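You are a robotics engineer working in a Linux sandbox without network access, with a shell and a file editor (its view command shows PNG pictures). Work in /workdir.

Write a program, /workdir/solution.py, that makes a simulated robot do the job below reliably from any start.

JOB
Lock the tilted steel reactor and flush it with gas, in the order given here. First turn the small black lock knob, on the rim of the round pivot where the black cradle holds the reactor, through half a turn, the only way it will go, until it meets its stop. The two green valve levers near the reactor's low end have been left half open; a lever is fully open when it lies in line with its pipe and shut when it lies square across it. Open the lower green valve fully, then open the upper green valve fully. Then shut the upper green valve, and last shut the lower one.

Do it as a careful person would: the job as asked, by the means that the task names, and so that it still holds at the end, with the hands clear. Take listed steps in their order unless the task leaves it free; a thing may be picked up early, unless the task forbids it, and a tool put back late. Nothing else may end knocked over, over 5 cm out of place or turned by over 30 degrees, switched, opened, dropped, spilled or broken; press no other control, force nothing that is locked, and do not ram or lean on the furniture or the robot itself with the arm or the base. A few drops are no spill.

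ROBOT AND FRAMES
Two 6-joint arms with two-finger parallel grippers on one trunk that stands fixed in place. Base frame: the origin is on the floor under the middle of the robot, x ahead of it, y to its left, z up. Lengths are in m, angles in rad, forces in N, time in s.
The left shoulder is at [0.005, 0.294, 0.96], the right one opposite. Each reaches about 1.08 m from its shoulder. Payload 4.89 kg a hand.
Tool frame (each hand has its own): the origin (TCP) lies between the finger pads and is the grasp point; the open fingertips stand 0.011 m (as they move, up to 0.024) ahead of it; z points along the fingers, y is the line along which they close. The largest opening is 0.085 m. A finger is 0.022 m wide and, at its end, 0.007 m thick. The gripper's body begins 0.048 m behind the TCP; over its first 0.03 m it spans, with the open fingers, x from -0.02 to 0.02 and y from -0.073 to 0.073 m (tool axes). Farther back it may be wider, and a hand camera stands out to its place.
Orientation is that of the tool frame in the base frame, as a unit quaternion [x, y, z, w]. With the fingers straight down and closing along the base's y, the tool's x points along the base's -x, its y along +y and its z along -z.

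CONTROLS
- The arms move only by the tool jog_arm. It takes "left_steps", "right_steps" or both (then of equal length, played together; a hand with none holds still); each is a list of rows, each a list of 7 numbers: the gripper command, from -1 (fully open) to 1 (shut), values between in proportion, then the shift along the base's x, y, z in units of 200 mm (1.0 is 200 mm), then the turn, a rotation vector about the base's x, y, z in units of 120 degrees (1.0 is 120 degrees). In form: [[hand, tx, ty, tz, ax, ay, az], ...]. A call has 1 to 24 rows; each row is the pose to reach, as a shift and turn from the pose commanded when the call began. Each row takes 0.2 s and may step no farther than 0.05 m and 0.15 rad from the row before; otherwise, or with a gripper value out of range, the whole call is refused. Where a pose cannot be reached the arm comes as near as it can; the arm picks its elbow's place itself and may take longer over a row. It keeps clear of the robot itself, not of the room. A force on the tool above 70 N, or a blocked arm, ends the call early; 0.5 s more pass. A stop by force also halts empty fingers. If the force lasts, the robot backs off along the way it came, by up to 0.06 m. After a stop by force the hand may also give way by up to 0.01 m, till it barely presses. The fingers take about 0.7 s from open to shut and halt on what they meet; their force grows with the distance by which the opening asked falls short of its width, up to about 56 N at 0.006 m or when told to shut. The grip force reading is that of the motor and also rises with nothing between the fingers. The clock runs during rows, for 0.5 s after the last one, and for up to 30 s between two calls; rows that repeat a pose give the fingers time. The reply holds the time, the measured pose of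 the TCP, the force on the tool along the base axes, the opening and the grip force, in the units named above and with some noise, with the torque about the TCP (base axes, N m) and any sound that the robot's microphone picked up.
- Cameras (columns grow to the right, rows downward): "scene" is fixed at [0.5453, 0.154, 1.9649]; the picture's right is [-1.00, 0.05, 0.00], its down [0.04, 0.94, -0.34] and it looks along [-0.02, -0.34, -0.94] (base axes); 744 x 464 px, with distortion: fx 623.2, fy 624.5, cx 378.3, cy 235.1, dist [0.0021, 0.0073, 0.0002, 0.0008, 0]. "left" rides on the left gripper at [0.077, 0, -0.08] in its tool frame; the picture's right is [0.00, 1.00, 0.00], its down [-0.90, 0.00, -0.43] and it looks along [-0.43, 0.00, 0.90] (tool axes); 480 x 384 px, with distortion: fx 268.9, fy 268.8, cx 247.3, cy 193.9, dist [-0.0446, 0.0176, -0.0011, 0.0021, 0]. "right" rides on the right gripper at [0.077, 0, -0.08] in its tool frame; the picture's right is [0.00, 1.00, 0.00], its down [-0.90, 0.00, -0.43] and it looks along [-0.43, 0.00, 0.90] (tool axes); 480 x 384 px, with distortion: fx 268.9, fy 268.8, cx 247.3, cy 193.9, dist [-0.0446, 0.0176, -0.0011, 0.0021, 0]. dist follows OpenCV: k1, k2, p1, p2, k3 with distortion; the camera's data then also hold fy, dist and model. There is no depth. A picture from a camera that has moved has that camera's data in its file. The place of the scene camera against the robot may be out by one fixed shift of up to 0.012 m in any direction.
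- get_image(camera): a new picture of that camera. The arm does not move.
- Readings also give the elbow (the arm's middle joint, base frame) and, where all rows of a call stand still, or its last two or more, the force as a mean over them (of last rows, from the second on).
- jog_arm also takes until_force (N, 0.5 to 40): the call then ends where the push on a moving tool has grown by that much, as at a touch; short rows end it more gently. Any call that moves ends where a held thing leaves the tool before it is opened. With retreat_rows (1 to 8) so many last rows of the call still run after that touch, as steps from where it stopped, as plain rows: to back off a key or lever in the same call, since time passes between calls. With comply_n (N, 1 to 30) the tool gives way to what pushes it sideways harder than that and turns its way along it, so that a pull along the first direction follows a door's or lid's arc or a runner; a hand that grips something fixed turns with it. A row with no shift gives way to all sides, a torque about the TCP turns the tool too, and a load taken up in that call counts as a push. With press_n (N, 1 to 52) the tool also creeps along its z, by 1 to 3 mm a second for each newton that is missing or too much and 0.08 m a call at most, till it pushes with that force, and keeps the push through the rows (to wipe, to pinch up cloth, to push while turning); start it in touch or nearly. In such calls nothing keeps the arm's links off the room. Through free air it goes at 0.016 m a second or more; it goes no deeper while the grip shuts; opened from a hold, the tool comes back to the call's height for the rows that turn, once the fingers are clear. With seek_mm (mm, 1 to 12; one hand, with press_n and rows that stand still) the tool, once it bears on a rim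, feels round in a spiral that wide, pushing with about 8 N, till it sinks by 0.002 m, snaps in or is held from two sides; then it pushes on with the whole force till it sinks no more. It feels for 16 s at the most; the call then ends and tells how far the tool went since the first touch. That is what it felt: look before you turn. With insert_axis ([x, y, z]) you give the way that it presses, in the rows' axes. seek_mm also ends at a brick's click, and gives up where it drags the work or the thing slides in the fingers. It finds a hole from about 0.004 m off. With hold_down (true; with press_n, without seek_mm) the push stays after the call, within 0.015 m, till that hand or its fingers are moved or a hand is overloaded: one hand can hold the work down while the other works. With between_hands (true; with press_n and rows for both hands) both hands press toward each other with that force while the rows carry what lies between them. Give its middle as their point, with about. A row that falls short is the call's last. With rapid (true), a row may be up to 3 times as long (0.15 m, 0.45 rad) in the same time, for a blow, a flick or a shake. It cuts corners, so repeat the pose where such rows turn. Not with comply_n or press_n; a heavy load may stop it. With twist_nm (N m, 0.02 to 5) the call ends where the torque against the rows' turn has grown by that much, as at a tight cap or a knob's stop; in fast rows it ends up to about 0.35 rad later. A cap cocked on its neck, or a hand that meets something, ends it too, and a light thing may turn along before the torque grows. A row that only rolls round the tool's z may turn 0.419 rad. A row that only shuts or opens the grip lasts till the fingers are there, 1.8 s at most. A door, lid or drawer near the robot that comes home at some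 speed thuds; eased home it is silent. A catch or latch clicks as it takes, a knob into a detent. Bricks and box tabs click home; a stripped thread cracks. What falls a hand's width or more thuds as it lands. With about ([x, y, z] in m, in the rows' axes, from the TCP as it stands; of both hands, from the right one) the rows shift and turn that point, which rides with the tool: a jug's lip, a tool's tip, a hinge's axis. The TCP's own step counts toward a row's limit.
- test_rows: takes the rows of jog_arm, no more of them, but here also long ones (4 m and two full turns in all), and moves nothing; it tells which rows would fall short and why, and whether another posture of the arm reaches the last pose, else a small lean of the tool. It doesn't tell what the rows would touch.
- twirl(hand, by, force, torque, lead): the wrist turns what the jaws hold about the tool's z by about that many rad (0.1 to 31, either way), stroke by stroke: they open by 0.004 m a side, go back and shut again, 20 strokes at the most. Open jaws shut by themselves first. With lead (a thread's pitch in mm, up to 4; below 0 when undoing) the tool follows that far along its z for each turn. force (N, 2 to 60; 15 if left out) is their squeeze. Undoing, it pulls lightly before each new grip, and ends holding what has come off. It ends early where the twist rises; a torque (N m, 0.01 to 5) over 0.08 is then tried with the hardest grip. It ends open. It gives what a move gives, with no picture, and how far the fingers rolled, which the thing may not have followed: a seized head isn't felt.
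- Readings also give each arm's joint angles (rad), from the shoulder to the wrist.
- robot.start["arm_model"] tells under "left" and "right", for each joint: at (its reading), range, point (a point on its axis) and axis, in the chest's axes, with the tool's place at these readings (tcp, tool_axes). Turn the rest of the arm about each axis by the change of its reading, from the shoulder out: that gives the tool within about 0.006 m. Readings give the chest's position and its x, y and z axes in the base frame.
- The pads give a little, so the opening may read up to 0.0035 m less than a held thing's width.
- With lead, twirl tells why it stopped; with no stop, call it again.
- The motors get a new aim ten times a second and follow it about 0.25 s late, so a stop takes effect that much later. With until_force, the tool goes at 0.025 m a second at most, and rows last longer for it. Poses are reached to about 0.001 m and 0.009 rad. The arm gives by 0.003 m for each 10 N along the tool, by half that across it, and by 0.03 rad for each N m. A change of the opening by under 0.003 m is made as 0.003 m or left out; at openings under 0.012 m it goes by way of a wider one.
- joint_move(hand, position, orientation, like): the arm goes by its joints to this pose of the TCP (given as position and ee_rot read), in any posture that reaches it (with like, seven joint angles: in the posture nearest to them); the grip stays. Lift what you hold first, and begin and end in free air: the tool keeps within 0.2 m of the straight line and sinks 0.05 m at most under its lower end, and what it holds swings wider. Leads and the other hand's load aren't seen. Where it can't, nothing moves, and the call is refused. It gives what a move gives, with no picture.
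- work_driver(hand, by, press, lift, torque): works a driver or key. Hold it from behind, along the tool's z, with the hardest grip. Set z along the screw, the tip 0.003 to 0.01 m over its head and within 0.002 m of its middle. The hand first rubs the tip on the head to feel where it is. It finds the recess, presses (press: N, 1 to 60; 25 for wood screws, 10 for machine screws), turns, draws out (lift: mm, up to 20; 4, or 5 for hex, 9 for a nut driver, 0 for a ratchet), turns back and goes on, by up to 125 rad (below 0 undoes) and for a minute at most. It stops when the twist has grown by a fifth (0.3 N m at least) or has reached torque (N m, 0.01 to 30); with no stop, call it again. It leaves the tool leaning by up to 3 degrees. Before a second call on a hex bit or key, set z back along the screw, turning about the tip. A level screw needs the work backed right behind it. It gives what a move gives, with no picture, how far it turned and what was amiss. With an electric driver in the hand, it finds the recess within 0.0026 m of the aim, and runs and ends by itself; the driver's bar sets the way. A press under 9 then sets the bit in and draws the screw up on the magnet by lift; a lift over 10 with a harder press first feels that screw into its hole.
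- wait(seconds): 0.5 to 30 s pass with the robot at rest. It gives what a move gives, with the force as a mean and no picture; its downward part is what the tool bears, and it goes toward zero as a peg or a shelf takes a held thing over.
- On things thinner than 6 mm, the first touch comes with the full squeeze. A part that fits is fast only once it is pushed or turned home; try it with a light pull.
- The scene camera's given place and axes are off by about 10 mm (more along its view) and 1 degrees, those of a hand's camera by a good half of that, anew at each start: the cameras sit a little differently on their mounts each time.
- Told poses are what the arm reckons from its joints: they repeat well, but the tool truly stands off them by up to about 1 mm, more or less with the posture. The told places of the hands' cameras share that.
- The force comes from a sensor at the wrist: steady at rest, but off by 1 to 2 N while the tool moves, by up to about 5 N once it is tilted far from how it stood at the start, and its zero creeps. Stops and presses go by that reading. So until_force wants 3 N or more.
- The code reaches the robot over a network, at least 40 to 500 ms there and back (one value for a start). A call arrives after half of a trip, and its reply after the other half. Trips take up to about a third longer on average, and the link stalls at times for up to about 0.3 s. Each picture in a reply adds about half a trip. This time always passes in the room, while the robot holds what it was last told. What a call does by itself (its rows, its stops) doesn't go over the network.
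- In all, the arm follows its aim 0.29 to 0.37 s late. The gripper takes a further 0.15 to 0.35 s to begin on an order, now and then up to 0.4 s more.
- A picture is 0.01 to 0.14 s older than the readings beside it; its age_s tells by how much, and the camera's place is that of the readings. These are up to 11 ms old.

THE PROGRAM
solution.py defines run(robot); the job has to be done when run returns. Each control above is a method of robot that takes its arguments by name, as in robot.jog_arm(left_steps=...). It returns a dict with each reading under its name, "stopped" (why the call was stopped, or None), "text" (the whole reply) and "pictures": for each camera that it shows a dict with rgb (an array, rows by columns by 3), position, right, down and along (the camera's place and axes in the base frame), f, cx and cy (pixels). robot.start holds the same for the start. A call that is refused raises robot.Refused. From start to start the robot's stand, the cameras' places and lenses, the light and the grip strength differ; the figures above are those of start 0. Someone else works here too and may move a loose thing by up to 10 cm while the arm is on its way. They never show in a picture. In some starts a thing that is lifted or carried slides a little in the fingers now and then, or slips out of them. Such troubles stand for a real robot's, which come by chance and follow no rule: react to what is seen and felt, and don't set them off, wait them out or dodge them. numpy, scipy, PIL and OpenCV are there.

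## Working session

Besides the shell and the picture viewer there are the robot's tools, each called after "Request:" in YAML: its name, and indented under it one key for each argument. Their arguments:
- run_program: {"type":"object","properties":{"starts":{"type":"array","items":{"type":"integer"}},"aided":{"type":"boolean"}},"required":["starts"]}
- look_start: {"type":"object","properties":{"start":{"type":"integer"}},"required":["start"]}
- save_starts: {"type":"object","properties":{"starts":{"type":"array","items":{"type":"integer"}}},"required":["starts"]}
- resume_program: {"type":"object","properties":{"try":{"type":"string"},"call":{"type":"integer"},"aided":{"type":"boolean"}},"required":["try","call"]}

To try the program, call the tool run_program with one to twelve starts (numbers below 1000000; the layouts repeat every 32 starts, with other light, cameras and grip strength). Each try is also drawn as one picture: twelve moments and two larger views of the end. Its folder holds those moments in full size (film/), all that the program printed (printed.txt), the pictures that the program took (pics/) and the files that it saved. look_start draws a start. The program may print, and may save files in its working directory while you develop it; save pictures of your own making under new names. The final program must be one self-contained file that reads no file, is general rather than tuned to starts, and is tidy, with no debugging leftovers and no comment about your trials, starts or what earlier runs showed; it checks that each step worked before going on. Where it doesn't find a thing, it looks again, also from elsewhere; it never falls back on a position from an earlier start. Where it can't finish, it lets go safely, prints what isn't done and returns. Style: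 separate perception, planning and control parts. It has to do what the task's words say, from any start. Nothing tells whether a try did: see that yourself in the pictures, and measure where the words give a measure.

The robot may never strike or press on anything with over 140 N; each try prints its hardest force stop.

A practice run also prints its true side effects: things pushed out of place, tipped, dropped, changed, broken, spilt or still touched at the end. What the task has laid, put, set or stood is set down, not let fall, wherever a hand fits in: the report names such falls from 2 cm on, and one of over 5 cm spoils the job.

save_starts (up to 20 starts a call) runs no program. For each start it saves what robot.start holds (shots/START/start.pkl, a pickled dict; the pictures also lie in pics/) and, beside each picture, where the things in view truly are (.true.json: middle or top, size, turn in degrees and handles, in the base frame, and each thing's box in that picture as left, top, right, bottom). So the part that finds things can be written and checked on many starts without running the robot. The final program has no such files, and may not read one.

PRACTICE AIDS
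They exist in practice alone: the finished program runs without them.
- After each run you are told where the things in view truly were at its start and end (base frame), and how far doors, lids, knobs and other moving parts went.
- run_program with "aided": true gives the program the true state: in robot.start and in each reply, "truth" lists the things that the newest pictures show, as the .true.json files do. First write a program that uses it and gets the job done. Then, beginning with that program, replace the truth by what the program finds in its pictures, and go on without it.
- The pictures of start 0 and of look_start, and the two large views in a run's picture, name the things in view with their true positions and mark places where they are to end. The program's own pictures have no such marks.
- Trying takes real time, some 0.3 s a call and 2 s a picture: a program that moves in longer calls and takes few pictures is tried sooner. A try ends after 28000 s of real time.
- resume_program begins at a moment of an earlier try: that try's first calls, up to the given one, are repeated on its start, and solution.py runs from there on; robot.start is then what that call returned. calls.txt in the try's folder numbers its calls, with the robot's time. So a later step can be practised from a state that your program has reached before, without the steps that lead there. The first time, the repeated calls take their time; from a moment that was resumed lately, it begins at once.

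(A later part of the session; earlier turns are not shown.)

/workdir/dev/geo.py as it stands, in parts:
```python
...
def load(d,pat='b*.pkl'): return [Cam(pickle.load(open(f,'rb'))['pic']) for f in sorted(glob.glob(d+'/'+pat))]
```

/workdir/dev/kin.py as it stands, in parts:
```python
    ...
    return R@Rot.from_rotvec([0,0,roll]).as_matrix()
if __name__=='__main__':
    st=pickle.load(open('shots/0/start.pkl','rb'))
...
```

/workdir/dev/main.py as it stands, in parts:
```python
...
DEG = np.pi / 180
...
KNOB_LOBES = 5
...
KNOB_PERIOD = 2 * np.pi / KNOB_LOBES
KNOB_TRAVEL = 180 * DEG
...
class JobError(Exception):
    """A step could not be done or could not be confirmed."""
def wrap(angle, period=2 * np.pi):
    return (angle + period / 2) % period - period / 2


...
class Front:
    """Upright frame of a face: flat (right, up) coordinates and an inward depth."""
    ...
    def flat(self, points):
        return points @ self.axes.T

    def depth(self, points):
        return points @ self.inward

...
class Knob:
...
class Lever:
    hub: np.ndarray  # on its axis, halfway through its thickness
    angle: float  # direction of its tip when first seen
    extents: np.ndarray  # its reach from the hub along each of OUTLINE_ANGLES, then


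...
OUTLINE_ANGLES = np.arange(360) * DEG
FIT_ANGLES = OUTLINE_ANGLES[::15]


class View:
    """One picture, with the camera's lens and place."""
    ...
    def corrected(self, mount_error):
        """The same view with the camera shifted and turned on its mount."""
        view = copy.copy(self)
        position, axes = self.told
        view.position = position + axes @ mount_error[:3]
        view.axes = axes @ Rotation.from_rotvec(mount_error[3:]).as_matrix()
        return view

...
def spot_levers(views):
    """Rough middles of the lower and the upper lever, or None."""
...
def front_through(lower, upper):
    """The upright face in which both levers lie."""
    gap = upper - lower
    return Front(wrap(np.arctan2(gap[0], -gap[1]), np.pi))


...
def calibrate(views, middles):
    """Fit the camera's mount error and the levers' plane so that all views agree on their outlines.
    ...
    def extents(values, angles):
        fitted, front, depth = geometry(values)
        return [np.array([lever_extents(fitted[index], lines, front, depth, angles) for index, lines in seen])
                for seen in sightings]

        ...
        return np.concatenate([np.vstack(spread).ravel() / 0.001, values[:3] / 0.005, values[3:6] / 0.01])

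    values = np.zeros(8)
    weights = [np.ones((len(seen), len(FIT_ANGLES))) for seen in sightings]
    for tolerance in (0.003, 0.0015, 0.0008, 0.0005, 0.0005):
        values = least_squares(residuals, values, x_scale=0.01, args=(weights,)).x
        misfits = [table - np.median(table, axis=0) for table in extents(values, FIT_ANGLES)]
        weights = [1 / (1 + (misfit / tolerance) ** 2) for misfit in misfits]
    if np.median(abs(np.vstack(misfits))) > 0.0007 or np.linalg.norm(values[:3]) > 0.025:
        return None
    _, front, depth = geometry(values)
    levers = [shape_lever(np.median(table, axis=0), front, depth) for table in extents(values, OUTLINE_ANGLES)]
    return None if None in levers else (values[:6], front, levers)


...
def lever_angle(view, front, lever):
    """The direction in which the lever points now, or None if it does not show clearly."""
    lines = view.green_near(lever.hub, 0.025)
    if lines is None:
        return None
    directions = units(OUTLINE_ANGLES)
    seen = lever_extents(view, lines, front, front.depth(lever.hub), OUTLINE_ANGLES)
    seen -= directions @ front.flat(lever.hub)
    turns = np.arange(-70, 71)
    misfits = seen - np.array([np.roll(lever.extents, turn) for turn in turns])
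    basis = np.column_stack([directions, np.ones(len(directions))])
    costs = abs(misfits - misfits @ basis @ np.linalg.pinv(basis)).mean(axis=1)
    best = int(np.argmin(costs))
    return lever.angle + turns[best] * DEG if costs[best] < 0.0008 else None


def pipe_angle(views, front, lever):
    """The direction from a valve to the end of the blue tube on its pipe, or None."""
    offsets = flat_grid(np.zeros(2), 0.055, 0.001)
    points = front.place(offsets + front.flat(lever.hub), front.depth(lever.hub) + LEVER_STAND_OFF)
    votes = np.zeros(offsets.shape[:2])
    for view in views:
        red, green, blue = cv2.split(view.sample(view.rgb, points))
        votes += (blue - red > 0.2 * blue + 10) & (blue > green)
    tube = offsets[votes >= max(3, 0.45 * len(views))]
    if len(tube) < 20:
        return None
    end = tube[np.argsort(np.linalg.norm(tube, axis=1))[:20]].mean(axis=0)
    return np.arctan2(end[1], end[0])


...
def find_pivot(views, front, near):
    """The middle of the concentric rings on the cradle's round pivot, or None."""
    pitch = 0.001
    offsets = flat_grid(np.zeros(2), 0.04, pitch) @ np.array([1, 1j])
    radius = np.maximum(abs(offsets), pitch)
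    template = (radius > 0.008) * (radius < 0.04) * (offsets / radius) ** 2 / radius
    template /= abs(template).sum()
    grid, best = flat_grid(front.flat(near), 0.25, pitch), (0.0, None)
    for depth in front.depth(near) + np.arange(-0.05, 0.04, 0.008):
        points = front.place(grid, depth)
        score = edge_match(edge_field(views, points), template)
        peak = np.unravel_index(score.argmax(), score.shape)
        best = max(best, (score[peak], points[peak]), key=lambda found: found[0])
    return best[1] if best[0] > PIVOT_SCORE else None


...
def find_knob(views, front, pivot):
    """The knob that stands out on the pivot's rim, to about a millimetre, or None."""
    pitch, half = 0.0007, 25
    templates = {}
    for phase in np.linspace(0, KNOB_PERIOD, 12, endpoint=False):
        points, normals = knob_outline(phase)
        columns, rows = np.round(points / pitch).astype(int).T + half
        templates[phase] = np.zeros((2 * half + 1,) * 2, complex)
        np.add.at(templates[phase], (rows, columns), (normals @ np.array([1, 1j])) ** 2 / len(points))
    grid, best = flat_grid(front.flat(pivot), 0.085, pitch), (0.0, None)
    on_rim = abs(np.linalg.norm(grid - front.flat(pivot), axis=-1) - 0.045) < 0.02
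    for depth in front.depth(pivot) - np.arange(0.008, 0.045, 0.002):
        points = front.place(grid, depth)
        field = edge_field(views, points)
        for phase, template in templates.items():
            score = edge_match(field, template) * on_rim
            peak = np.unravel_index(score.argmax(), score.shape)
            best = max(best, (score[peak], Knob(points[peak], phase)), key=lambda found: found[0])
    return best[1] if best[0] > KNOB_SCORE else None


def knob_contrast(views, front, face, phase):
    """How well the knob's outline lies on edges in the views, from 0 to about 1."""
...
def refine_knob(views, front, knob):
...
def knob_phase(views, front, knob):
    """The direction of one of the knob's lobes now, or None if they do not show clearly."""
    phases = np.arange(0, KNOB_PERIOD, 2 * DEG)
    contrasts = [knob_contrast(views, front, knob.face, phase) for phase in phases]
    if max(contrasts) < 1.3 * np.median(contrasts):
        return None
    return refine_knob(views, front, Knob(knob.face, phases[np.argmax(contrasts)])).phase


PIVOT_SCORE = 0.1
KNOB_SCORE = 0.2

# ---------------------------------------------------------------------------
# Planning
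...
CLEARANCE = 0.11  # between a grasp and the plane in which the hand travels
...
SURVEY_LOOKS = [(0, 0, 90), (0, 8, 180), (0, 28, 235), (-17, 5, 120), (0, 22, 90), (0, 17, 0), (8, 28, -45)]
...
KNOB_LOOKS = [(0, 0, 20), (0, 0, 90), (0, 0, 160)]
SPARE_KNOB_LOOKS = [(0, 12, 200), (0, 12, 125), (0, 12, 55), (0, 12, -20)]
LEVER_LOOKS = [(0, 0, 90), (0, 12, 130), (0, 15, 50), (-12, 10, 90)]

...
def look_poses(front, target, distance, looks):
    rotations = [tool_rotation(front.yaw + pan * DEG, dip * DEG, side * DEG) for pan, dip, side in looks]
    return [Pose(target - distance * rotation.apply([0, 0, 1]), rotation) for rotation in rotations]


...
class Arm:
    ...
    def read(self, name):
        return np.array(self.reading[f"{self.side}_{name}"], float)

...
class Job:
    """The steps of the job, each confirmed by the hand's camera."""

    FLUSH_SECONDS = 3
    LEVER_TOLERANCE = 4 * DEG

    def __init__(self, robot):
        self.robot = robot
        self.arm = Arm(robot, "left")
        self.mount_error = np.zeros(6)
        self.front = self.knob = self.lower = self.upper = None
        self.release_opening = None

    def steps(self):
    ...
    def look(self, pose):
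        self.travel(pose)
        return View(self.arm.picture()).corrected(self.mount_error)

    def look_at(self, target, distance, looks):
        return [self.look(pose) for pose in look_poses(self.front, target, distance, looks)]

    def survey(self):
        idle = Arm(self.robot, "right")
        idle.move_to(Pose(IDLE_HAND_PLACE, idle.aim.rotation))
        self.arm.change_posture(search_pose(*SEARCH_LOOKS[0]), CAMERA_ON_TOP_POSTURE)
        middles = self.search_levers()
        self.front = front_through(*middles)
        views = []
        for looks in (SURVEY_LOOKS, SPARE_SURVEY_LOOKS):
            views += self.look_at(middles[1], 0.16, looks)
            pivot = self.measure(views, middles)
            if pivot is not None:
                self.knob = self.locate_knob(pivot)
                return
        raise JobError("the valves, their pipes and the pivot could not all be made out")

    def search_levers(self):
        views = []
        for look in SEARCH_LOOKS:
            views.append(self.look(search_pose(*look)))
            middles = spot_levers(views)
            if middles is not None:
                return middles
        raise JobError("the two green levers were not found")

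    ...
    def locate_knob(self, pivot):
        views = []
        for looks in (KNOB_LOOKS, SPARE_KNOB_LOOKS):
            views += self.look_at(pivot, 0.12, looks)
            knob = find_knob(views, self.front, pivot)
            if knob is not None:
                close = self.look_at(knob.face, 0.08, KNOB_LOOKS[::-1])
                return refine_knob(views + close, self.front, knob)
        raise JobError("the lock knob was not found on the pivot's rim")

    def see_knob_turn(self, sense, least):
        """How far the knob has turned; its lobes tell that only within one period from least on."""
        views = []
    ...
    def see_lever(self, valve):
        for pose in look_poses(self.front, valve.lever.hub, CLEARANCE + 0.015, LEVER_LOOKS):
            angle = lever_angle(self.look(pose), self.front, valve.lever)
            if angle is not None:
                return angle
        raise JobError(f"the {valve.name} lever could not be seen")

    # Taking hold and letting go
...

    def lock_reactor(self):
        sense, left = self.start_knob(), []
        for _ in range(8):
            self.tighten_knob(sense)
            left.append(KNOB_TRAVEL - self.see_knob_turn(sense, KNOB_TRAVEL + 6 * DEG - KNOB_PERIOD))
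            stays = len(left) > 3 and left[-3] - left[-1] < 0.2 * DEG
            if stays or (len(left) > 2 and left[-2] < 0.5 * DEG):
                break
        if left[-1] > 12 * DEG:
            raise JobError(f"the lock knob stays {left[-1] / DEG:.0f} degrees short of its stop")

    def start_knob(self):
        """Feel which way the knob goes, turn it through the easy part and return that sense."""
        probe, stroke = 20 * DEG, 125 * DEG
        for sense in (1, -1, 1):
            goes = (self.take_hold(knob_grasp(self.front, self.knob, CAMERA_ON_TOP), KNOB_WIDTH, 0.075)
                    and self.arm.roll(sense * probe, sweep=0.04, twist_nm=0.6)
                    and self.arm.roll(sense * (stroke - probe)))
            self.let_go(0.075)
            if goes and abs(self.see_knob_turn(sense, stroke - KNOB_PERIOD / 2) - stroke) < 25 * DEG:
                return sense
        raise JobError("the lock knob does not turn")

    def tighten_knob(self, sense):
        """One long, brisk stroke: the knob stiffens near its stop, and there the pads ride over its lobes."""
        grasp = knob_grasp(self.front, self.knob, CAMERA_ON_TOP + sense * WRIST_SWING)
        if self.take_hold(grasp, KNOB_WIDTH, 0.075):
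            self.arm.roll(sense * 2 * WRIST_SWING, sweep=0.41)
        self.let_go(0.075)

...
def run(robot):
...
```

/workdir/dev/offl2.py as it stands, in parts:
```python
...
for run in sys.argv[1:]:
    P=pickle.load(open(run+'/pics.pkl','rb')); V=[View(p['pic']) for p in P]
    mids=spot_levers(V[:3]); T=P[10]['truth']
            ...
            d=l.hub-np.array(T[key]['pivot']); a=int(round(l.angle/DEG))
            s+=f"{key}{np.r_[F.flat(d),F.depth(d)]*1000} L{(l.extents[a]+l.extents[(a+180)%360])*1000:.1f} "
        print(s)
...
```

```bash
cd /workdir && python3 - <<'E'
s=open('dev/main.py').read()
def rep(a,b):
    global s
    assert s.count(a)==1,(a,s.count(a))
    s=s.replace(a,b)
rep('''        middles = self.search_levers()
        self.front = front_through(*middles)
        views = []
''','''        views, middles = self.search_levers()
        self.front = front_through(*middles)
''')
rep('''            if middles is not None:
                return middles
''','''            if middles is not None:
                return views, middles
''')
rep('''PIVOT_SCORE = 0.1
KNOB_SCORE = 0.2

''','')
rep('''FIT_ANGLES = OUTLINE_ANGLES[::15]
''','''FIT_ANGLES = OUTLINE_ANGLES[::15]
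LEAST_PIVOT_MATCH = 0.1
LEAST_KNOB_MATCH = 0.2
''')
rep('> PIVOT_SCORE','> LEAST_PIVOT_MATCH'); rep('> KNOB_SCORE','> LEAST_KNOB_MATCH')
rep("# its reach from the hub along each of OUTLINE_ANGLES, then","# its reach from the hub along each of OUTLINE_ANGLES at that angle")
rep('''        for pose in look_poses(self.front, valve.lever.hub, CLEARANCE + 0.015, LEVER_LOOKS):
            angle = lever_angle(self.look(pose), self.front, valve.lever)
            if angle is not None:
                return angle
        raise JobError(f"the {valve.name} lever could not be seen")
''','''        """The lever's direction, once two looks agree on it."""
        angles = []
        for pose in look_poses(self.front, valve.lever.hub, CLEARANCE + 0.015, LEVER_LOOKS):
            angle = lever_angle(self.look(pose), self.front, valve.lever)
            if angle is None:
                continue
            agreeing = [other for other in angles if abs(other - angle) < 2.5 * DEG]
            if agreeing:
                return np.mean(agreeing + [angle])
            angles.append(angle)
        raise JobError(f"the {valve.name} lever could not be seen clearly")
''')
rep("LEVER_LOOKS = [(0, 0, 90), (0, 12, 130), (0, 15, 50), (-12, 10, 90)]","LEVER_LOOKS = [(0, 0, 90), (0, 8, 120), (-12, 10, 90), (0, 12, 60), (8, 15, 100), (-8, 18, 150)]")
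rep("costs[best] < 0.0008","costs[best] < 0.001")
open('dev/main.py','w').write(s)
E
cat > dev/offl.py <<'E'
import sys,pickle,numpy as np,cv2
sys.path.insert(0,'dev')
import types
src=open('dev/main.py').read()
src=src.replace("    return best[1] if best[0] > LEAST_PIVOT","    INFO['piv']=best[0]\n    return best[1] if best[0] > LEAST_PIVOT")
src=src.replace("    return best[1] if best[0] > LEAST_KNOB","    INFO['knob']=best[0]\n    return best[1] if best[0] > LEAST_KNOB")
src=src.replace("    return lever.angle + turns[best]","    INFO['cost']=costs[best]\n    return lever.angle + turns[best]")
src=src.replace("    if np.median(abs(np.vstack(misfits))) >","    INFO['mis']=np.median(abs(np.vstack(misfits)))\n    if np.median(abs(np.vstack(misfits))) >")
src=src.replace("    if max(contrasts) < 1.3","    INFO['ratio']=max(contrasts)/np.median(contrasts)\n    if max(contrasts) < 1.3")
src=src.replace("    if len(tube) < 20:","    INFO.setdefault('tube',[]).append(len(tube))\n    if len(tube) < 20:")
INFO={}
exec(src)
np.set_printoptions(precision=1,suppress=True,linewidth=200)
F=Front(-15*DEG)
def num(t): return float(str(t).split()[0])
def ev(run,verbose=True):
    INFO.clear()
    P=pickle.load(open(run+'/pics.pkl','rb'))
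    V=[View(p['pic']) for p in P]
    for k in range(1,10):
        mids=spot_levers(V[:k])
        if mids is not None: break
    n=k+len(SURVEY_LOOKS)
    T=P[n]['truth']
    fit=calibrate(V[:n],mids)
    if fit is None: print(run,'no fit'); return
    me,front,levers=fit
    V=[v.corrected(me) for v in V]
    s=f"{run[5:]} k{k} mis{INFO['mis']*1000:.2f} yaw{front.yaw/DEG:.1f} "
    def err(key,p):
        if not T: return ''
        d=p-np.array(T[key]['pivot']); return f"{key}{np.r_[F.flat(d),F.depth(d)]*1000}"
    for key,l in zip(('lo','up'),levers):
        a=int(round(l.angle/DEG))
        s+=f"{err(key,l.hub)} a{l.angle/DEG:.1f} L{(l.extents[a]+l.extents[(a+180)%360])*1000:.1f} p{pipe_angle(V[:n],front,l)/DEG:.0f} "
    piv=find_pivot(V[:n],front,levers[1].hub)
    kn=find_knob(V[n:n+3],front,piv); kn=refine_knob(V[n:n+6],front,kn)
    print(s,err('ti',kn.face),f"ph{kn.phase/DEG:.1f} piv{INFO['piv']:.2f} knob{INFO['knob']:.2f} tube{INFO['tube']}", 'knob-piv',np.r_[front.flat(kn.face-piv),front.depth(kn.face-piv)]*1000)
    if verbose:
      def aimed(p,i):
        loc=(p-V[i].position)@V[i].axes; return np.hypot(*loc[:2])<0.2*loc[2]
      o=[]
      for i in range(n+6,len(V)-2,3):
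        if not aimed(kn.face,i): break
        ph=knob_phase(V[i:i+3],front,kn)
        o.append(f"{num(P[i]['truth']['ti']['now']) if T else ''}:{wrap(180*DEG-(kn.phase-ph),KNOB_PERIOD)/DEG:.1f}(r{INFO['ratio']:.2f})")
      print('   knob',' '.join(o))
      for key,l,sg in zip(('lo','up'),levers,(-1,1)):
        o=[]
        for i in range(n+6,len(V)):
            if not aimed(l.hub,i): continue
            a=lever_angle(V[i],front,l)
            t=f"{num(P[i]['truth'][key]['now']):.0f}" if T else ''
            o.append(f"{t}:{'None' if a is None else round(45+sg*(a-l.angle)/DEG)}({INFO['cost']*1000:.2f})")
        print('  ',key,' '.join(o))
    return V,P,fit,k
if __name__=='__main__':
    for r in sys.argv[1:]: ev(r)
E
python3 dev/offl.py runs/012_start{0,1,2}; cat dev/main.py dev/hook.py > solution.py
```

```text
012_start0 k3 mis0.27 yaw-15.7 lo[ -0.1   0.5 -28.4] a76.0 L52.2 p-169 up[  0.4   0.9 -28.9] a58.4 L47.8 p94  ti[  0.1  -0.4 -29.6] ph35.9 piv0.31 knob0.62 tube[183, 144] knob-piv [-40.4 -17.3 -23.3]
   knob 56.3:-14.9(r2.09) 2.6:4.7(r2.10) 0.4:1.6(r2.06) -0.0:1.5(r2.09) -0.0:-0.8(r2.17) -0.0:1.5(r2.05)
   lo 45:46(0.20) 90:91(0.33) 90:91(0.33) 0:0(0.25)
   up 45:44(0.21) 90:90(0.15) 90:90(0.14) -0:-1(0.27)
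012_start1 k3 mis0.30 yaw-15.4 lo[ -2.    0.6 -26.7] a76.4 L52.1 p-166 up[ -1.8   0.8 -26.8] a58.4 L47.6 p94  ti[ -2.4   0.6 -26.7] ph37.1 piv0.32 knob0.59 tube[165, 102] knob-piv [-41.9 -17.1 -23.1]
   knob 55.9:-17.6(r1.88) 3.0:3.1(r2.01) 1.2:3.3(r1.99) 0.3:1.9(r1.92) -0.0:-0.0(r1.98)
   lo 45:46(0.27) 90:91(0.30) 90:90(0.32) 90:91(0.32) 90:91(0.27)
   up 
012_start2 k3 mis0.29 yaw-15.5 lo[  0.7   0.  -27.8] a76.3 L52.4 p-168 up[  1.6   0.5 -28. ] a58.5 L47.6 p94  ti[  0.7   0.  -28. ] ph35.4 piv0.34 knob0.60 tube[171, 116] knob-piv [-41.  -16.5 -23.1]
   knob 56.1:-14.5(r1.96) 2.4:5.8(r2.17) 0.4:1.8(r2.12) -0.0:3.4(r2.03) -0.0:1.2(r2.07)
   lo 45:46(0.28) 90:91(0.28) 90:91(0.27) 90:93(0.42) 90:91(0.28)
   up 
```

```bash
cd /workdir && cat > dev/offl3.py <<'E'
import sys; sys.path.insert(0,'dev')
from offl import *
for run in sys.argv[1:]:
    V,P,(me,front,levers),k=ev(run,False)
    n=k+7
    piv=find_pivot(V[:n],front,levers[1].hub)
    kn=find_knob(V[n:n+3],front,piv); kn=refine_knob(V[n:n+6],front,kn)
    phases=np.arange(0,KNOB_PERIOD-1e-9,1*DEG)
    def ph(vs,p):
        c=np.array([knob_contrast(vs,front,kn.face,x) for x in phases])
        w=np.maximum(c-np.median(c),0)**p if p else c
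        return np.angle(w@np.exp(5j*phases))/5
    for p in (0,1,2,4):
        p0=ph(V[n+3:n+6],p); o=[]
        for i in range(n+6,len(V)-2,3):
            loc=(kn.face-V[i].position)@V[i].axes
            if np.hypot(*loc[:2])>0.2*loc[2]: break
            o.append(f"{num(P[i]['truth']['ti']['now'])}:{(wrap(180*DEG-(p0-ph(V[i:i+3],p))-20*DEG,KNOB_PERIOD)+20*DEG)/DEG%72:.1f}")
        print(p,f"{p0/DEG:.1f}",' '.join(o))
E
python3 dev/offl3.py runs/012_start{0,1,2}
```

```text
012_start0 k3 mis0.27 yaw-15.7 lo[ -0.1   0.5 -28.4] a76.0 L52.2 p-169 up[  0.4   0.9 -28.9] a58.4 L47.8 p94  ti[  0.1  -0.4 -29.6] ph35.9 piv0.31 knob0.62 tube[183, 144] knob-piv [-40.4 -17.3 -23.3]
0 -35.4 56.3:55.5 2.6:1.7 0.4:71.5 -0.0:71.6 -0.0:71.4 -0.0:71.4
1 35.9 56.3:56.1 2.6:2.3 0.4:0.2 -0.0:0.1 -0.0:0.1 -0.0:71.9
2 35.8 56.3:56.3 2.6:2.8 0.4:0.5 -0.0:0.3 -0.0:0.3 -0.0:0.1
4 35.9 56.3:56.3 2.6:3.0 0.4:0.6 -0.0:0.3 -0.0:0.3 -0.0:0.3
012_start1 k3 mis0.30 yaw-15.4 lo[ -2.    0.6 -26.7] a76.4 L52.1 p-166 up[ -1.8   0.8 -26.8] a58.4 L47.6 p94  ti[ -2.4   0.6 -26.7] ph37.1 piv0.32 knob0.59 tube[165, 102] knob-piv [-41.9 -17.1 -23.1]
0 36.0 55.9:55.8 3.0:3.8 1.2:3.0 0.3:2.1 -0.0:1.5
1 -35.6 55.9:55.9 3.0:3.3 1.2:1.8 0.3:1.1 -0.0:0.5
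2 -35.7 55.9:56.1 3.0:3.6 1.2:2.1 0.3:1.1 -0.0:0.6
4 -35.9 55.9:56.2 3.0:4.0 1.2:2.5 0.3:1.4 -0.0:0.9
012_start2 k3 mis0.29 yaw-15.5 lo[  0.7   0.  -27.8] a76.3 L52.4 p-168 up[  1.6   0.5 -28. ] a58.5 L47.6 p94  ti[  0.7   0.  -28. ] ph35.4 piv0.34 knob0.60 tube[171, 116] knob-piv [-41.  -16.5 -23.1]
0 -34.9 56.1:55.4 2.4:1.3 0.4:71.7 -0.0:71.4 -0.0:71.4
1 -35.6 56.1:56.2 2.4:2.2 0.4:0.3 -0.0:0.0 -0.0:71.8
2 -35.9 56.1:56.6 2.4:3.0 0.4:0.9 -0.0:0.4 -0.0:0.4
4 35.8 56.1:56.9 2.4:3.7 0.4:1.4 -0.0:0.9 -0.0:1.0
```

```bash
cd /workdir && python3 - <<'E'
s=open('dev/main.py').read()
def rep(a,b):
    global s
    assert s.count(a)==1,(a,s.count(a))
    s=s.replace(a,b)
rep('''    phases = np.arange(0, KNOB_PERIOD, 2 * DEG)
    contrasts = [knob_contrast(views, front, knob.face, phase) for phase in phases]
    if max(contrasts) < 1.3 * np.median(contrasts):
        return None
    return refine_knob(views, front, Knob(knob.face, phases[np.argmax(contrasts)])).phase
''','''    phases = np.linspace(0, KNOB_PERIOD, 72, endpoint=False)
    contrasts = np.array([knob_contrast(views, front, knob.face, phase) for phase in phases])
    if max(contrasts) < 1.3 * np.median(contrasts):
        return None
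    weights = np.maximum(contrasts - np.median(contrasts), 0)
    return np.angle(weights @ np.exp(1j * KNOB_LOBES * phases)) / KNOB_LOBES
''')
rep('''                close = self.look_at(knob.face, 0.08, KNOB_LOOKS[::-1])
                return refine_knob(views + close, self.front, knob)
''','''                close = self.look_at(knob.face, 0.08, KNOB_LOOKS[::-1])
                knob = refine_knob(views + close, self.front, knob)
                phase = knob_phase(close, self.front, knob)
                if phase is not None:
                    return Knob(knob.face, phase)
''')
a=s.index("    def lock_reactor(self):"); b=s.index("    def start_knob")
s=s[:a]+'''    def lock_reactor(self):
        """Turn the knob, stroke by stroke, until it has gone half a turn and goes no farther."""
        sense, left = self.start_knob(), KNOB_TRAVEL
        for _ in range(10):
            self.tighten_knob(sense)
            before, left = left, KNOB_TRAVEL - self.see_knob_turn(sense, KNOB_TRAVEL + 6 * DEG - KNOB_PERIOD)
            if before - left < 0.25 * DEG and left < 2 * DEG:
                return
        if left > self.KNOB_TOLERANCE:
            raise JobError(f"the lock knob stays {left / DEG:.0f} degrees short of its stop")

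'''+s[b:]
rep("- stroke) < 25 * DEG","- stroke) < 10 * DEG")
rep('''    LEVER_TOLERANCE = 4 * DEG
''','''    KNOB_TOLERANCE = 8 * DEG
    LEVER_TOLERANCE = 4 * DEG
''')
open('dev/main.py','w').write(s)
E
python3 dev/offl.py runs/012_start{0,1,2} | grep knob; cat dev/main.py dev/hook.py > solution.py; sed -n '/twist/p' runs/012_start0/log.txt
```

```text
012_start0 k3 mis0.27 yaw-15.7 lo[ -0.1   0.5 -28.4] a76.0 L52.2 p-169 up[  0.4   0.9 -28.9] a58.4 L47.8 p94  ti[  0.1  -0.4 -29.6] ph35.9 piv0.31 knob0.62 tube[183, 144] knob-piv [-40.4 -17.3 -23.3]
   knob 56.3:-15.9(r2.09) 2.6:2.3(r2.10) 0.4:0.1(r2.06) -0.0:0.1(r2.12) -0.0:0.0(r2.17) -0.0:-0.1(r2.06)
012_start1 k3 mis0.30 yaw-15.4 lo[ -2.    0.6 -26.7] a76.4 L52.1 p-166 up[ -1.8   0.8 -26.8] a58.4 L47.6 p94  ti[ -2.4   0.6 -26.7] ph37.1 piv0.32 knob0.59 tube[165, 102] knob-piv [-41.9 -17.1 -23.1]
   knob 55.9:-16.7(r1.90) 3.0:2.7(r2.02) 1.2:1.2(r1.99) 0.3:0.5(r1.92) -0.0:-0.1(r1.98)
012_start2 k3 mis0.29 yaw-15.5 lo[  0.7   0.  -27.8] a76.3 L52.4 p-168 up[  1.6   0.5 -28. ] a58.5 L47.6 p94  ti[  0.7   0.  -28. ] ph35.4 piv0.34 knob0.60 tube[171, 116] knob-piv [-41.  -16.5 -23.1]
   knob 56.1:-14.9(r1.97) 2.4:3.2(r2.18) 0.4:1.3(r2.13) -0.0:1.0(r2.04) -0.0:0.8(r2.07)
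69.3 jog_arm {'twist_nm': 0.6} F[0.9, 5.5, -1.9] T[0.02, 0.17, -0.5] w0.0289 g55.6 q6=-0.342 
238.5 jog_arm {'twist_nm': 1.8} F[-0.8, -5.3, -1.9] T[-0.33, -0.2, 0.26] w0.0207 g56.0 q6=-0.93 
243.8 jog_arm {'twist_nm': 0.4} F[0.4, -7.7, -2.3] T[-0.35, -0.4, 0.15] w0.0207 g55.8 q6=-1.154 
265.1 jog_arm {'twist_nm': 1.8} F[0.6, 4.0, -1.3] T[0.4, -0.51, 0.41] w0.0207 g55.3 q6=0.143 
271.2 jog_arm {'twist_nm': 0.4} F[0.5, 3.1, 0.7] T[0.48, -0.54, 0.11] w0.0204 g55.9 q6=0.367 
295.3 jog_arm {'twist_nm': 1.8} F[-0.1, 1.1, -1.9] T[-0.22, 0.37, 0.08] w0.0207 g55.6 q6=-1.232 
299.8 jog_arm {'twist_nm': 0.4} F[-0.7, -1.6, -1.8] T[-0.31, 0.16, 0.17] w0.0207 g56.1 q6=-1.456 
323.9 jog_arm {'twist_nm': 1.8} F[0.0, 3.0, -6.5] T[0.33, -0.45, -0.02] w0.0207 g56.0 q6=0.445 
330.6 jog_arm {'twist_nm': 0.4} F[-0.3, 2.6, -2.9] T[0.42, -0.79, -0.03] w0.0207 g55.7 q6=0.665 
```

Request:
run_program:
  starts: [1,2,3,4]
  aided: true

```text
start 1: the program ran to its end; ended at 329 s after 162 calls; force stops 0; side effects: none; picture: runs/013_start1/film.png
truly, at the start (base frame, m): tilt lock knob middle [0.591, -0.086, 1.234], turned to 180.0 degrees (shut 0.0, open 180.0); lower green vent valve middle [0.659, 0.064, 1.117], turned to 45.0 degrees (shut 0.0, open 90.0); upper green gas valve middle [0.644, 0.006, 1.205], turned to 45.0 degrees (shut 0.0, open 90.0); white sensor tube middle [0.612, -0.049, 1.298]; cream water tube middle [0.579, 0.288, 1.261]; transmitter cable middle [0.64, -0.089, 1.288]; blue gas tube middle [0.631, 0.261, 1.418]; white water tube middle [0.63, 0.27, 1.269]; thin white tube middle [0.655, 0.195, 1.219]; black sensor cable middle [0.618, -0.069, 1.165]; black mains lead middle [0.69, 0.194, 1.225]; grey data cable middle [0.672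, 0.188, 1.15]; red mains switch middle [0.647, 0.369, 1.246], turned to 0.0 degrees (shut 0.0, open 90.0); white thermocouple wire middle [0.547, -0.139, 1.011]; flow meter cable middle [0.634, -0.139, 1.055]; steel reactor middle [0.761, -0.196, 1.256], turned to -2.9 degrees (shut -4.0, open 8.0)
truly, at the end (base frame, m): tilt lock knob middle [0.591, -0.086, 1.234], turned to -0.0 degrees (shut 0.0, open 180.0); lower green vent valve middle [0.662, 0.073, 1.116], turned to 0.1 degrees (shut 0.0, open 90.0); upper green gas valve middle [0.643, 0.002, 1.198], turned to 0.2 degrees (shut 0.0, open 90.0); grey data cable middle [0.673, 0.187, 1.15]; thin white tube middle [0.655, 0.195, 1.219]; black sensor cable middle [0.627, -0.062, 1.164]; cream water tube middle [0.579, 0.288, 1.261]; black mains lead middle [0.69, 0.194, 1.225]; white water tube middle [0.63, 0.27, 1.269]; blue vent tube middle [0.628, 0.176, 0.918]; white sensor tube middle [0.617, -0.05, 1.298]; white thermocouple wire middle [0.547, -0.139, 1.011]; white signal wire middle [0.663, 0.077, 0.897]; level pump cover middle [0.626, 0.373, 1.101], turned to 0.0 degrees (shut 0.0, open 100.0); level pump rotor middle [0.635, 0.372, 1.1], turned to 0.0 degrees (shut 0.0, open 360.0); flow meter cable middle [0.633, -0.138, 1.052]
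truly, parts that move: tilt lock knob turns from 0 (shut) to 180 (open) degrees: 180 at the start, -0 to 180 on the way, -0 at the end; lower green vent valve turns from 0 (shut) to 90 (open) degrees: 45 at the start, 0 to 90 on the way, 0.1 at the end; upper green gas valve turns from 0 (shut) to 90 (open) degrees: 45 at the start, 0.1 to 90 on the way, 0.2 at the end; red mains switch turns from 0 (shut) to 90 (open) degrees: 0 at the start, 0 to 0 on the way, 0 at the end; steel reactor turns from -4 (shut) to 8 (open) degrees: -2.9 at the start, -2.9 to -2.9 on the way, -2.9 at the end; level pump switch turns from -12 (shut) to 12 (open) degrees: -12 at the start, -12 to -12 on the way, -12 at the end; level pump cover turns from 0 (shut) to 100 (open) degrees: 0 at the start, 0 to 0 on the way, 0 at the end; level pump rotor turns from 0 (shut) to 360 (open) degrees: 0 at the start, 0 to 0 on the way, 0 at the end
yaw-15.4 ti[ -2.3   0.7 -27. ] lo[ -1.6   0.6 -26.7] up[ -1.7   1.  -26.9]  k55.6(55.8) k2.6(2.1) k0.4(0.1) k0.4(-0.0) l47(45.0) l91(89.8) u44(45.0) u89(90.0) u90(90.0) u0(0.2) l91(89.9) l-0(0.1)

start 2: the program ran to its end; ended at 316 s after 162 calls; force stops 0; side effects: none; picture: runs/013_start2/film.png
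truly, at the start (base frame, m): tilt lock knob middle [0.641, -0.086, 1.234], turned to 180.0 degrees (shut 0.0, open 180.0); lower green vent valve middle [0.709, 0.064, 1.117], turned to 45.0 degrees (shut 0.0, open 90.0); upper green gas valve middle [0.694, 0.006, 1.205], turned to 45.0 degrees (shut 0.0, open 90.0); cream water tube middle [0.629, 0.288, 1.261]; blue gas tube middle [0.681, 0.261, 1.418]; white sensor tube middle [0.662, -0.049, 1.298]; white water tube middle [0.68, 0.27, 1.269]; transmitter cable middle [0.69, -0.089, 1.288]; thin white tube middle [0.705, 0.195, 1.219]; black sensor cable middle [0.668, -0.069, 1.165]; black mains lead middle [0.74, 0.194, 1.225]; grey data cable middle [0.722, 0.188, 1.15]
truly, at the end (base frame, m): tilt lock knob middle [0.641, -0.086, 1.234], turned to -0.0 degrees (shut 0.0, open 180.0); lower green vent valve middle [0.712, 0.073, 1.116], turned to 0.0 degrees (shut 0.0, open 90.0); upper green gas valve middle [0.693, 0.002, 1.198], turned to 0.1 degrees (shut 0.0, open 90.0); grey data cable middle [0.723, 0.187, 1.15]; thin white tube middle [0.705, 0.195, 1.219]; black sensor cable middle [0.677, -0.062, 1.164]; cream water tube middle [0.629, 0.288, 1.261]; black mains lead middle [0.74, 0.194, 1.225]; white water tube middle [0.68, 0.27, 1.269]; blue vent tube middle [0.678, 0.176, 0.918]; white sensor tube middle [0.668, -0.05, 1.298]; white thermocouple wire middle [0.597, -0.139, 1.011]; white signal wire middle [0.713, 0.076, 0.897]; flow meter cable middle [0.683, -0.138, 1.052]; transmitter cable middle [0.69, -0.089, 1.288]; black manifold cable middle [0.717, 0.094, 0.861]
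truly, parts that move: tilt lock knob turns from 0 (shut) to 180 (open) degrees: 180 at the start, -0 to 180 on the way, -0 at the end; lower green vent valve turns from 0 (shut) to 90 (open) degrees: 45 at the start, 0 to 90 on the way, 0 at the end; upper green gas valve turns from 0 (shut) to 90 (open) degrees: 45 at the start, 0 to 90 on the way, 0.1 at the end; carbon dioxide float slides from 0 (shut) to 75 (open) mm: -0 at the start, -0 to -0 on the way, -0 at the end; red mains switch turns from 0 (shut) to 90 (open) degrees: 0 at the start, 0 to 0 on the way, 0 at the end; sampler ring pin slides from 0 (shut) to 14 (open) mm: -0 at the start, -0 to -0 on the way, -0 at the end; steel reactor turns from -4 (shut) to 8 (open) degrees: -2.9 at the start, -2.9 to -2.9 on the way, -2.9 at the end; red vent line lever turns from 0 (shut) to 80 (open) degrees: 0 at the start, 0 to 0 on the way, 0 at the end
yaw-15.5 ti[  0.9  -0.3 -27.9] lo[  0.8   0.3 -27.4] up[  1.4   0.7 -27.7]  k56.3(56.1) k0.9(1.6) k-0.5(-0.0) k0.1(-0.0) l46(45.0) l91(90.0) u44(45.0) u89(89.9) u89(89.9) u0(0.1) l90(90.0) l0(0.0)

start 3: the program ran to its end; ended at 378 s after 190 calls; force stops 0; side effects: none; picture: runs/013_start3/film.png
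truly, at the start (base frame, m): tilt lock knob middle [0.641, -0.136, 1.234], turned to 180.0 degrees (shut 0.0, open 180.0); lower green vent valve middle [0.709, 0.014, 1.117], turned to 45.0 degrees (shut 0.0, open 90.0); upper green gas valve middle [0.694, -0.044, 1.205], turned to 45.0 degrees (shut 0.0, open 90.0); cream water tube middle [0.629, 0.238, 1.261]; white sensor tube middle [0.662, -0.099, 1.298]; blue gas tube middle [0.681, 0.211, 1.418]; white water tube middle [0.68, 0.22, 1.269]; transmitter cable middle [0.69, -0.139, 1.288]; black sensor cable middle [0.668, -0.119, 1.165]; thin white tube middle [0.705, 0.145, 1.219]; black mains lead middle [0.74, 0.144, 1.225]; white pump hose middle [0.612, 0.482, 1.311]; white thermocouple wire middle [0.597, -0.189, 1.011]; grey data cable middle [0.722, 0.137, 1.15]; level pump switch middle [0.716, 0.32, 1.172], turned to -12.0 degrees (shut -12.0, open 12.0); level pump cover middle [0.676, 0.322, 1.101], turned to 0.0 degrees (shut 0.0, open 100.0)
truly, at the end (base frame, m): tilt lock knob middle [0.641, -0.136, 1.234], turned to -0.0 degrees (shut 0.0, open 180.0); lower green vent valve middle [0.712, 0.023, 1.116], turned to -0.0 degrees (shut 0.0, open 90.0); upper green gas valve middle [0.693, -0.048, 1.198], turned to -0.0 degrees (shut 0.0, open 90.0); grey data cable middle [0.723, 0.137, 1.15]; thin white tube middle [0.706, 0.145, 1.219]; black sensor cable middle [0.674, -0.111, 1.164]; cream water tube middle [0.629, 0.238, 1.261]; black mains lead middle [0.74, 0.144, 1.225]; white water tube middle [0.68, 0.22, 1.269]; blue vent tube middle [0.678, 0.126, 0.918]; white sensor tube middle [0.663, -0.1, 1.299]; white thermocouple wire middle [0.597, -0.19, 1.011]; white signal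 wire middle [0.713, 0.026, 0.897]; flow meter cable middle [0.683, -0.188, 1.052]; transmitter cable middle [0.69, -0.139, 1.288]; black manifold cable middle [0.717, 0.044, 0.861]
truly, parts that move: tilt lock knob turns from 0 (shut) to 180 (open) degrees: 180 at the start, -0 to 180 on the way, -0 at the end; lower green vent valve turns from 0 (shut) to 90 (open) degrees: 45 at the start, 0 to 90 on the way, -0 at the end; upper green gas valve turns from 0 (shut) to 90 (open) degrees: 45 at the start, -0 to 90 on the way, -0 at the end; level pump switch turns from -12 (shut) to 12 (open) degrees: -12 at the start, -12 to -12 on the way, -12 at the end; level pump cover turns from 0 (shut) to 100 (open) degrees: 0 at the start, 0 to 0 on the way, 0 at the end; level pump rotor turns from 0 (shut) to 360 (open) degrees: 0 at the start, 0 to 0 on the way, 0 at the end; red mains switch turns from 0 (shut) to 90 (open) degrees: 0 at the start, 0 to 0 on the way, 0 at the end; carbon dioxide float slides from 0 (shut) to 75 (open) mm: -0 at the start, -0 to -0 on the way, -0 at the end
yaw-15.1 ti[ -2.2   0.4 -27.5] lo[ -2.    0.7 -27.2] up[ -1.4   1.  -27.1]  k55.9(55.7) k4.2(3.6) k2.1(1.5) k1.1(0.2) k0.7(-0.0) k0.9(-0.0) l46(45.0) l90(89.9) u43(45.0) u90(90.0) u89(90.0) u-1(-0.0) l91(89.9) l2(-0.0)

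start 4: the program ran to its end; ended at 352 s after 176 calls; force stops 0; side effects: none; picture: runs/013_start4/film.png
truly, at the start (base frame, m): tilt lock knob middle [0.591, -0.086, 1.234], turned to 180.0 degrees (shut 0.0, open 180.0); lower green vent valve middle [0.659, 0.064, 1.117], turned to 45.0 degrees (shut 0.0, open 90.0); upper green gas valve middle [0.644, 0.006, 1.205], turned to 45.0 degrees (shut 0.0, open 90.0); cream water tube middle [0.579, 0.288, 1.261]; white sensor tube middle [0.612, -0.049, 1.298]; transmitter cable middle [0.64, -0.089, 1.288]; blue gas tube middle [0.631, 0.261, 1.418]; white water tube middle [0.63, 0.27, 1.269]; thin white tube middle [0.655, 0.195, 1.219]; black sensor cable middle [0.618, -0.069, 1.165]; black mains lead middle [0.69, 0.194, 1.225]; grey data cable middle [0.672, 0.187, 1.15]; red mains switch middle [0.647, 0.369, 1.246], turned to 0.0 degrees (shut 0.0, open 90.0); white thermocouple wire middle [0.547, -0.139, 1.011]; level pump switch middle [0.666, 0.37, 1.172], turned to -12.0 degrees (shut -12.0, open 12.0); flow meter cable middle [0.634, -0.139, 1.055]
truly, at the end (base frame, m): tilt lock knob middle [0.591, -0.086, 1.234], turned to -0.0 degrees (shut 0.0, open 180.0); lower green vent valve middle [0.662, 0.073, 1.116], turned to -0.0 degrees (shut 0.0, open 90.0); upper green gas valve middle [0.643, 0.002, 1.198], turned to 0.0 degrees (shut 0.0, open 90.0); grey data cable middle [0.673, 0.187, 1.15]; thin white tube middle [0.656, 0.195, 1.219]; black sensor cable middle [0.627, -0.062, 1.164]; cream water tube middle [0.579, 0.288, 1.261]; black mains lead middle [0.69, 0.194, 1.225]; white water tube middle [0.63, 0.27, 1.269]; blue vent tube middle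 [0.628, 0.176, 0.918]; white sensor tube middle [0.618, -0.05, 1.298]; white thermocouple wire middle [0.547, -0.139, 1.011]; white signal wire middle [0.663, 0.076, 0.897]; level pump cover middle [0.626, 0.372, 1.101], turned to 0.0 degrees (shut 0.0, open 100.0); flow meter cable middle [0.633, -0.138, 1.052]; transmitter cable middle [0.64, -0.09, 1.288]
truly, parts that move: tilt lock knob turns from 0 (shut) to 180 (open) degrees: 180 at the start, -0 to 180 on the way, -0 at the end; lower green vent valve turns from 0 (shut) to 90 (open) degrees: 45 at the start, 0 to 90 on the way, -0 at the end; upper green gas valve turns from 0 (shut) to 90 (open) degrees: 45 at the start, 0 to 89.9 on the way, 0 at the end; red mains switch turns from 0 (shut) to 90 (open) degrees: 0 at the start, 0 to 0 on the way, 0 at the end; level pump switch turns from -12 (shut) to 12 (open) degrees: -12 at the start, -12 to -12 on the way, -12 at the end; level pump cover turns from 0 (shut) to 100 (open) degrees: 0 at the start, 0 to 0 on the way, 0 at the end; carbon dioxide float slides from 0 (shut) to 75 (open) mm: -0 at the start, -0 to -0 on the way, -0 at the end; black sample valve wheel turns from 0 (shut) to 180 (open) degrees: 0 at the start, 0 to 0 on the way, 0 at the end
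yaw-15.5 ti[ -0.9  -0.1 -27.2] lo[ -0.   1. -28.] up[ -0.    0.9 -28.2]  k55.9(55.6) k6.0(4.9) k2.9(1.5) k1.2(-0.0) k1.2(-0.0) l47(45.0) l91(90.0) u44(45.0) u89(89.8) u89(89.8) u0(0.0) l92(90.0) l0(-0.0)
```

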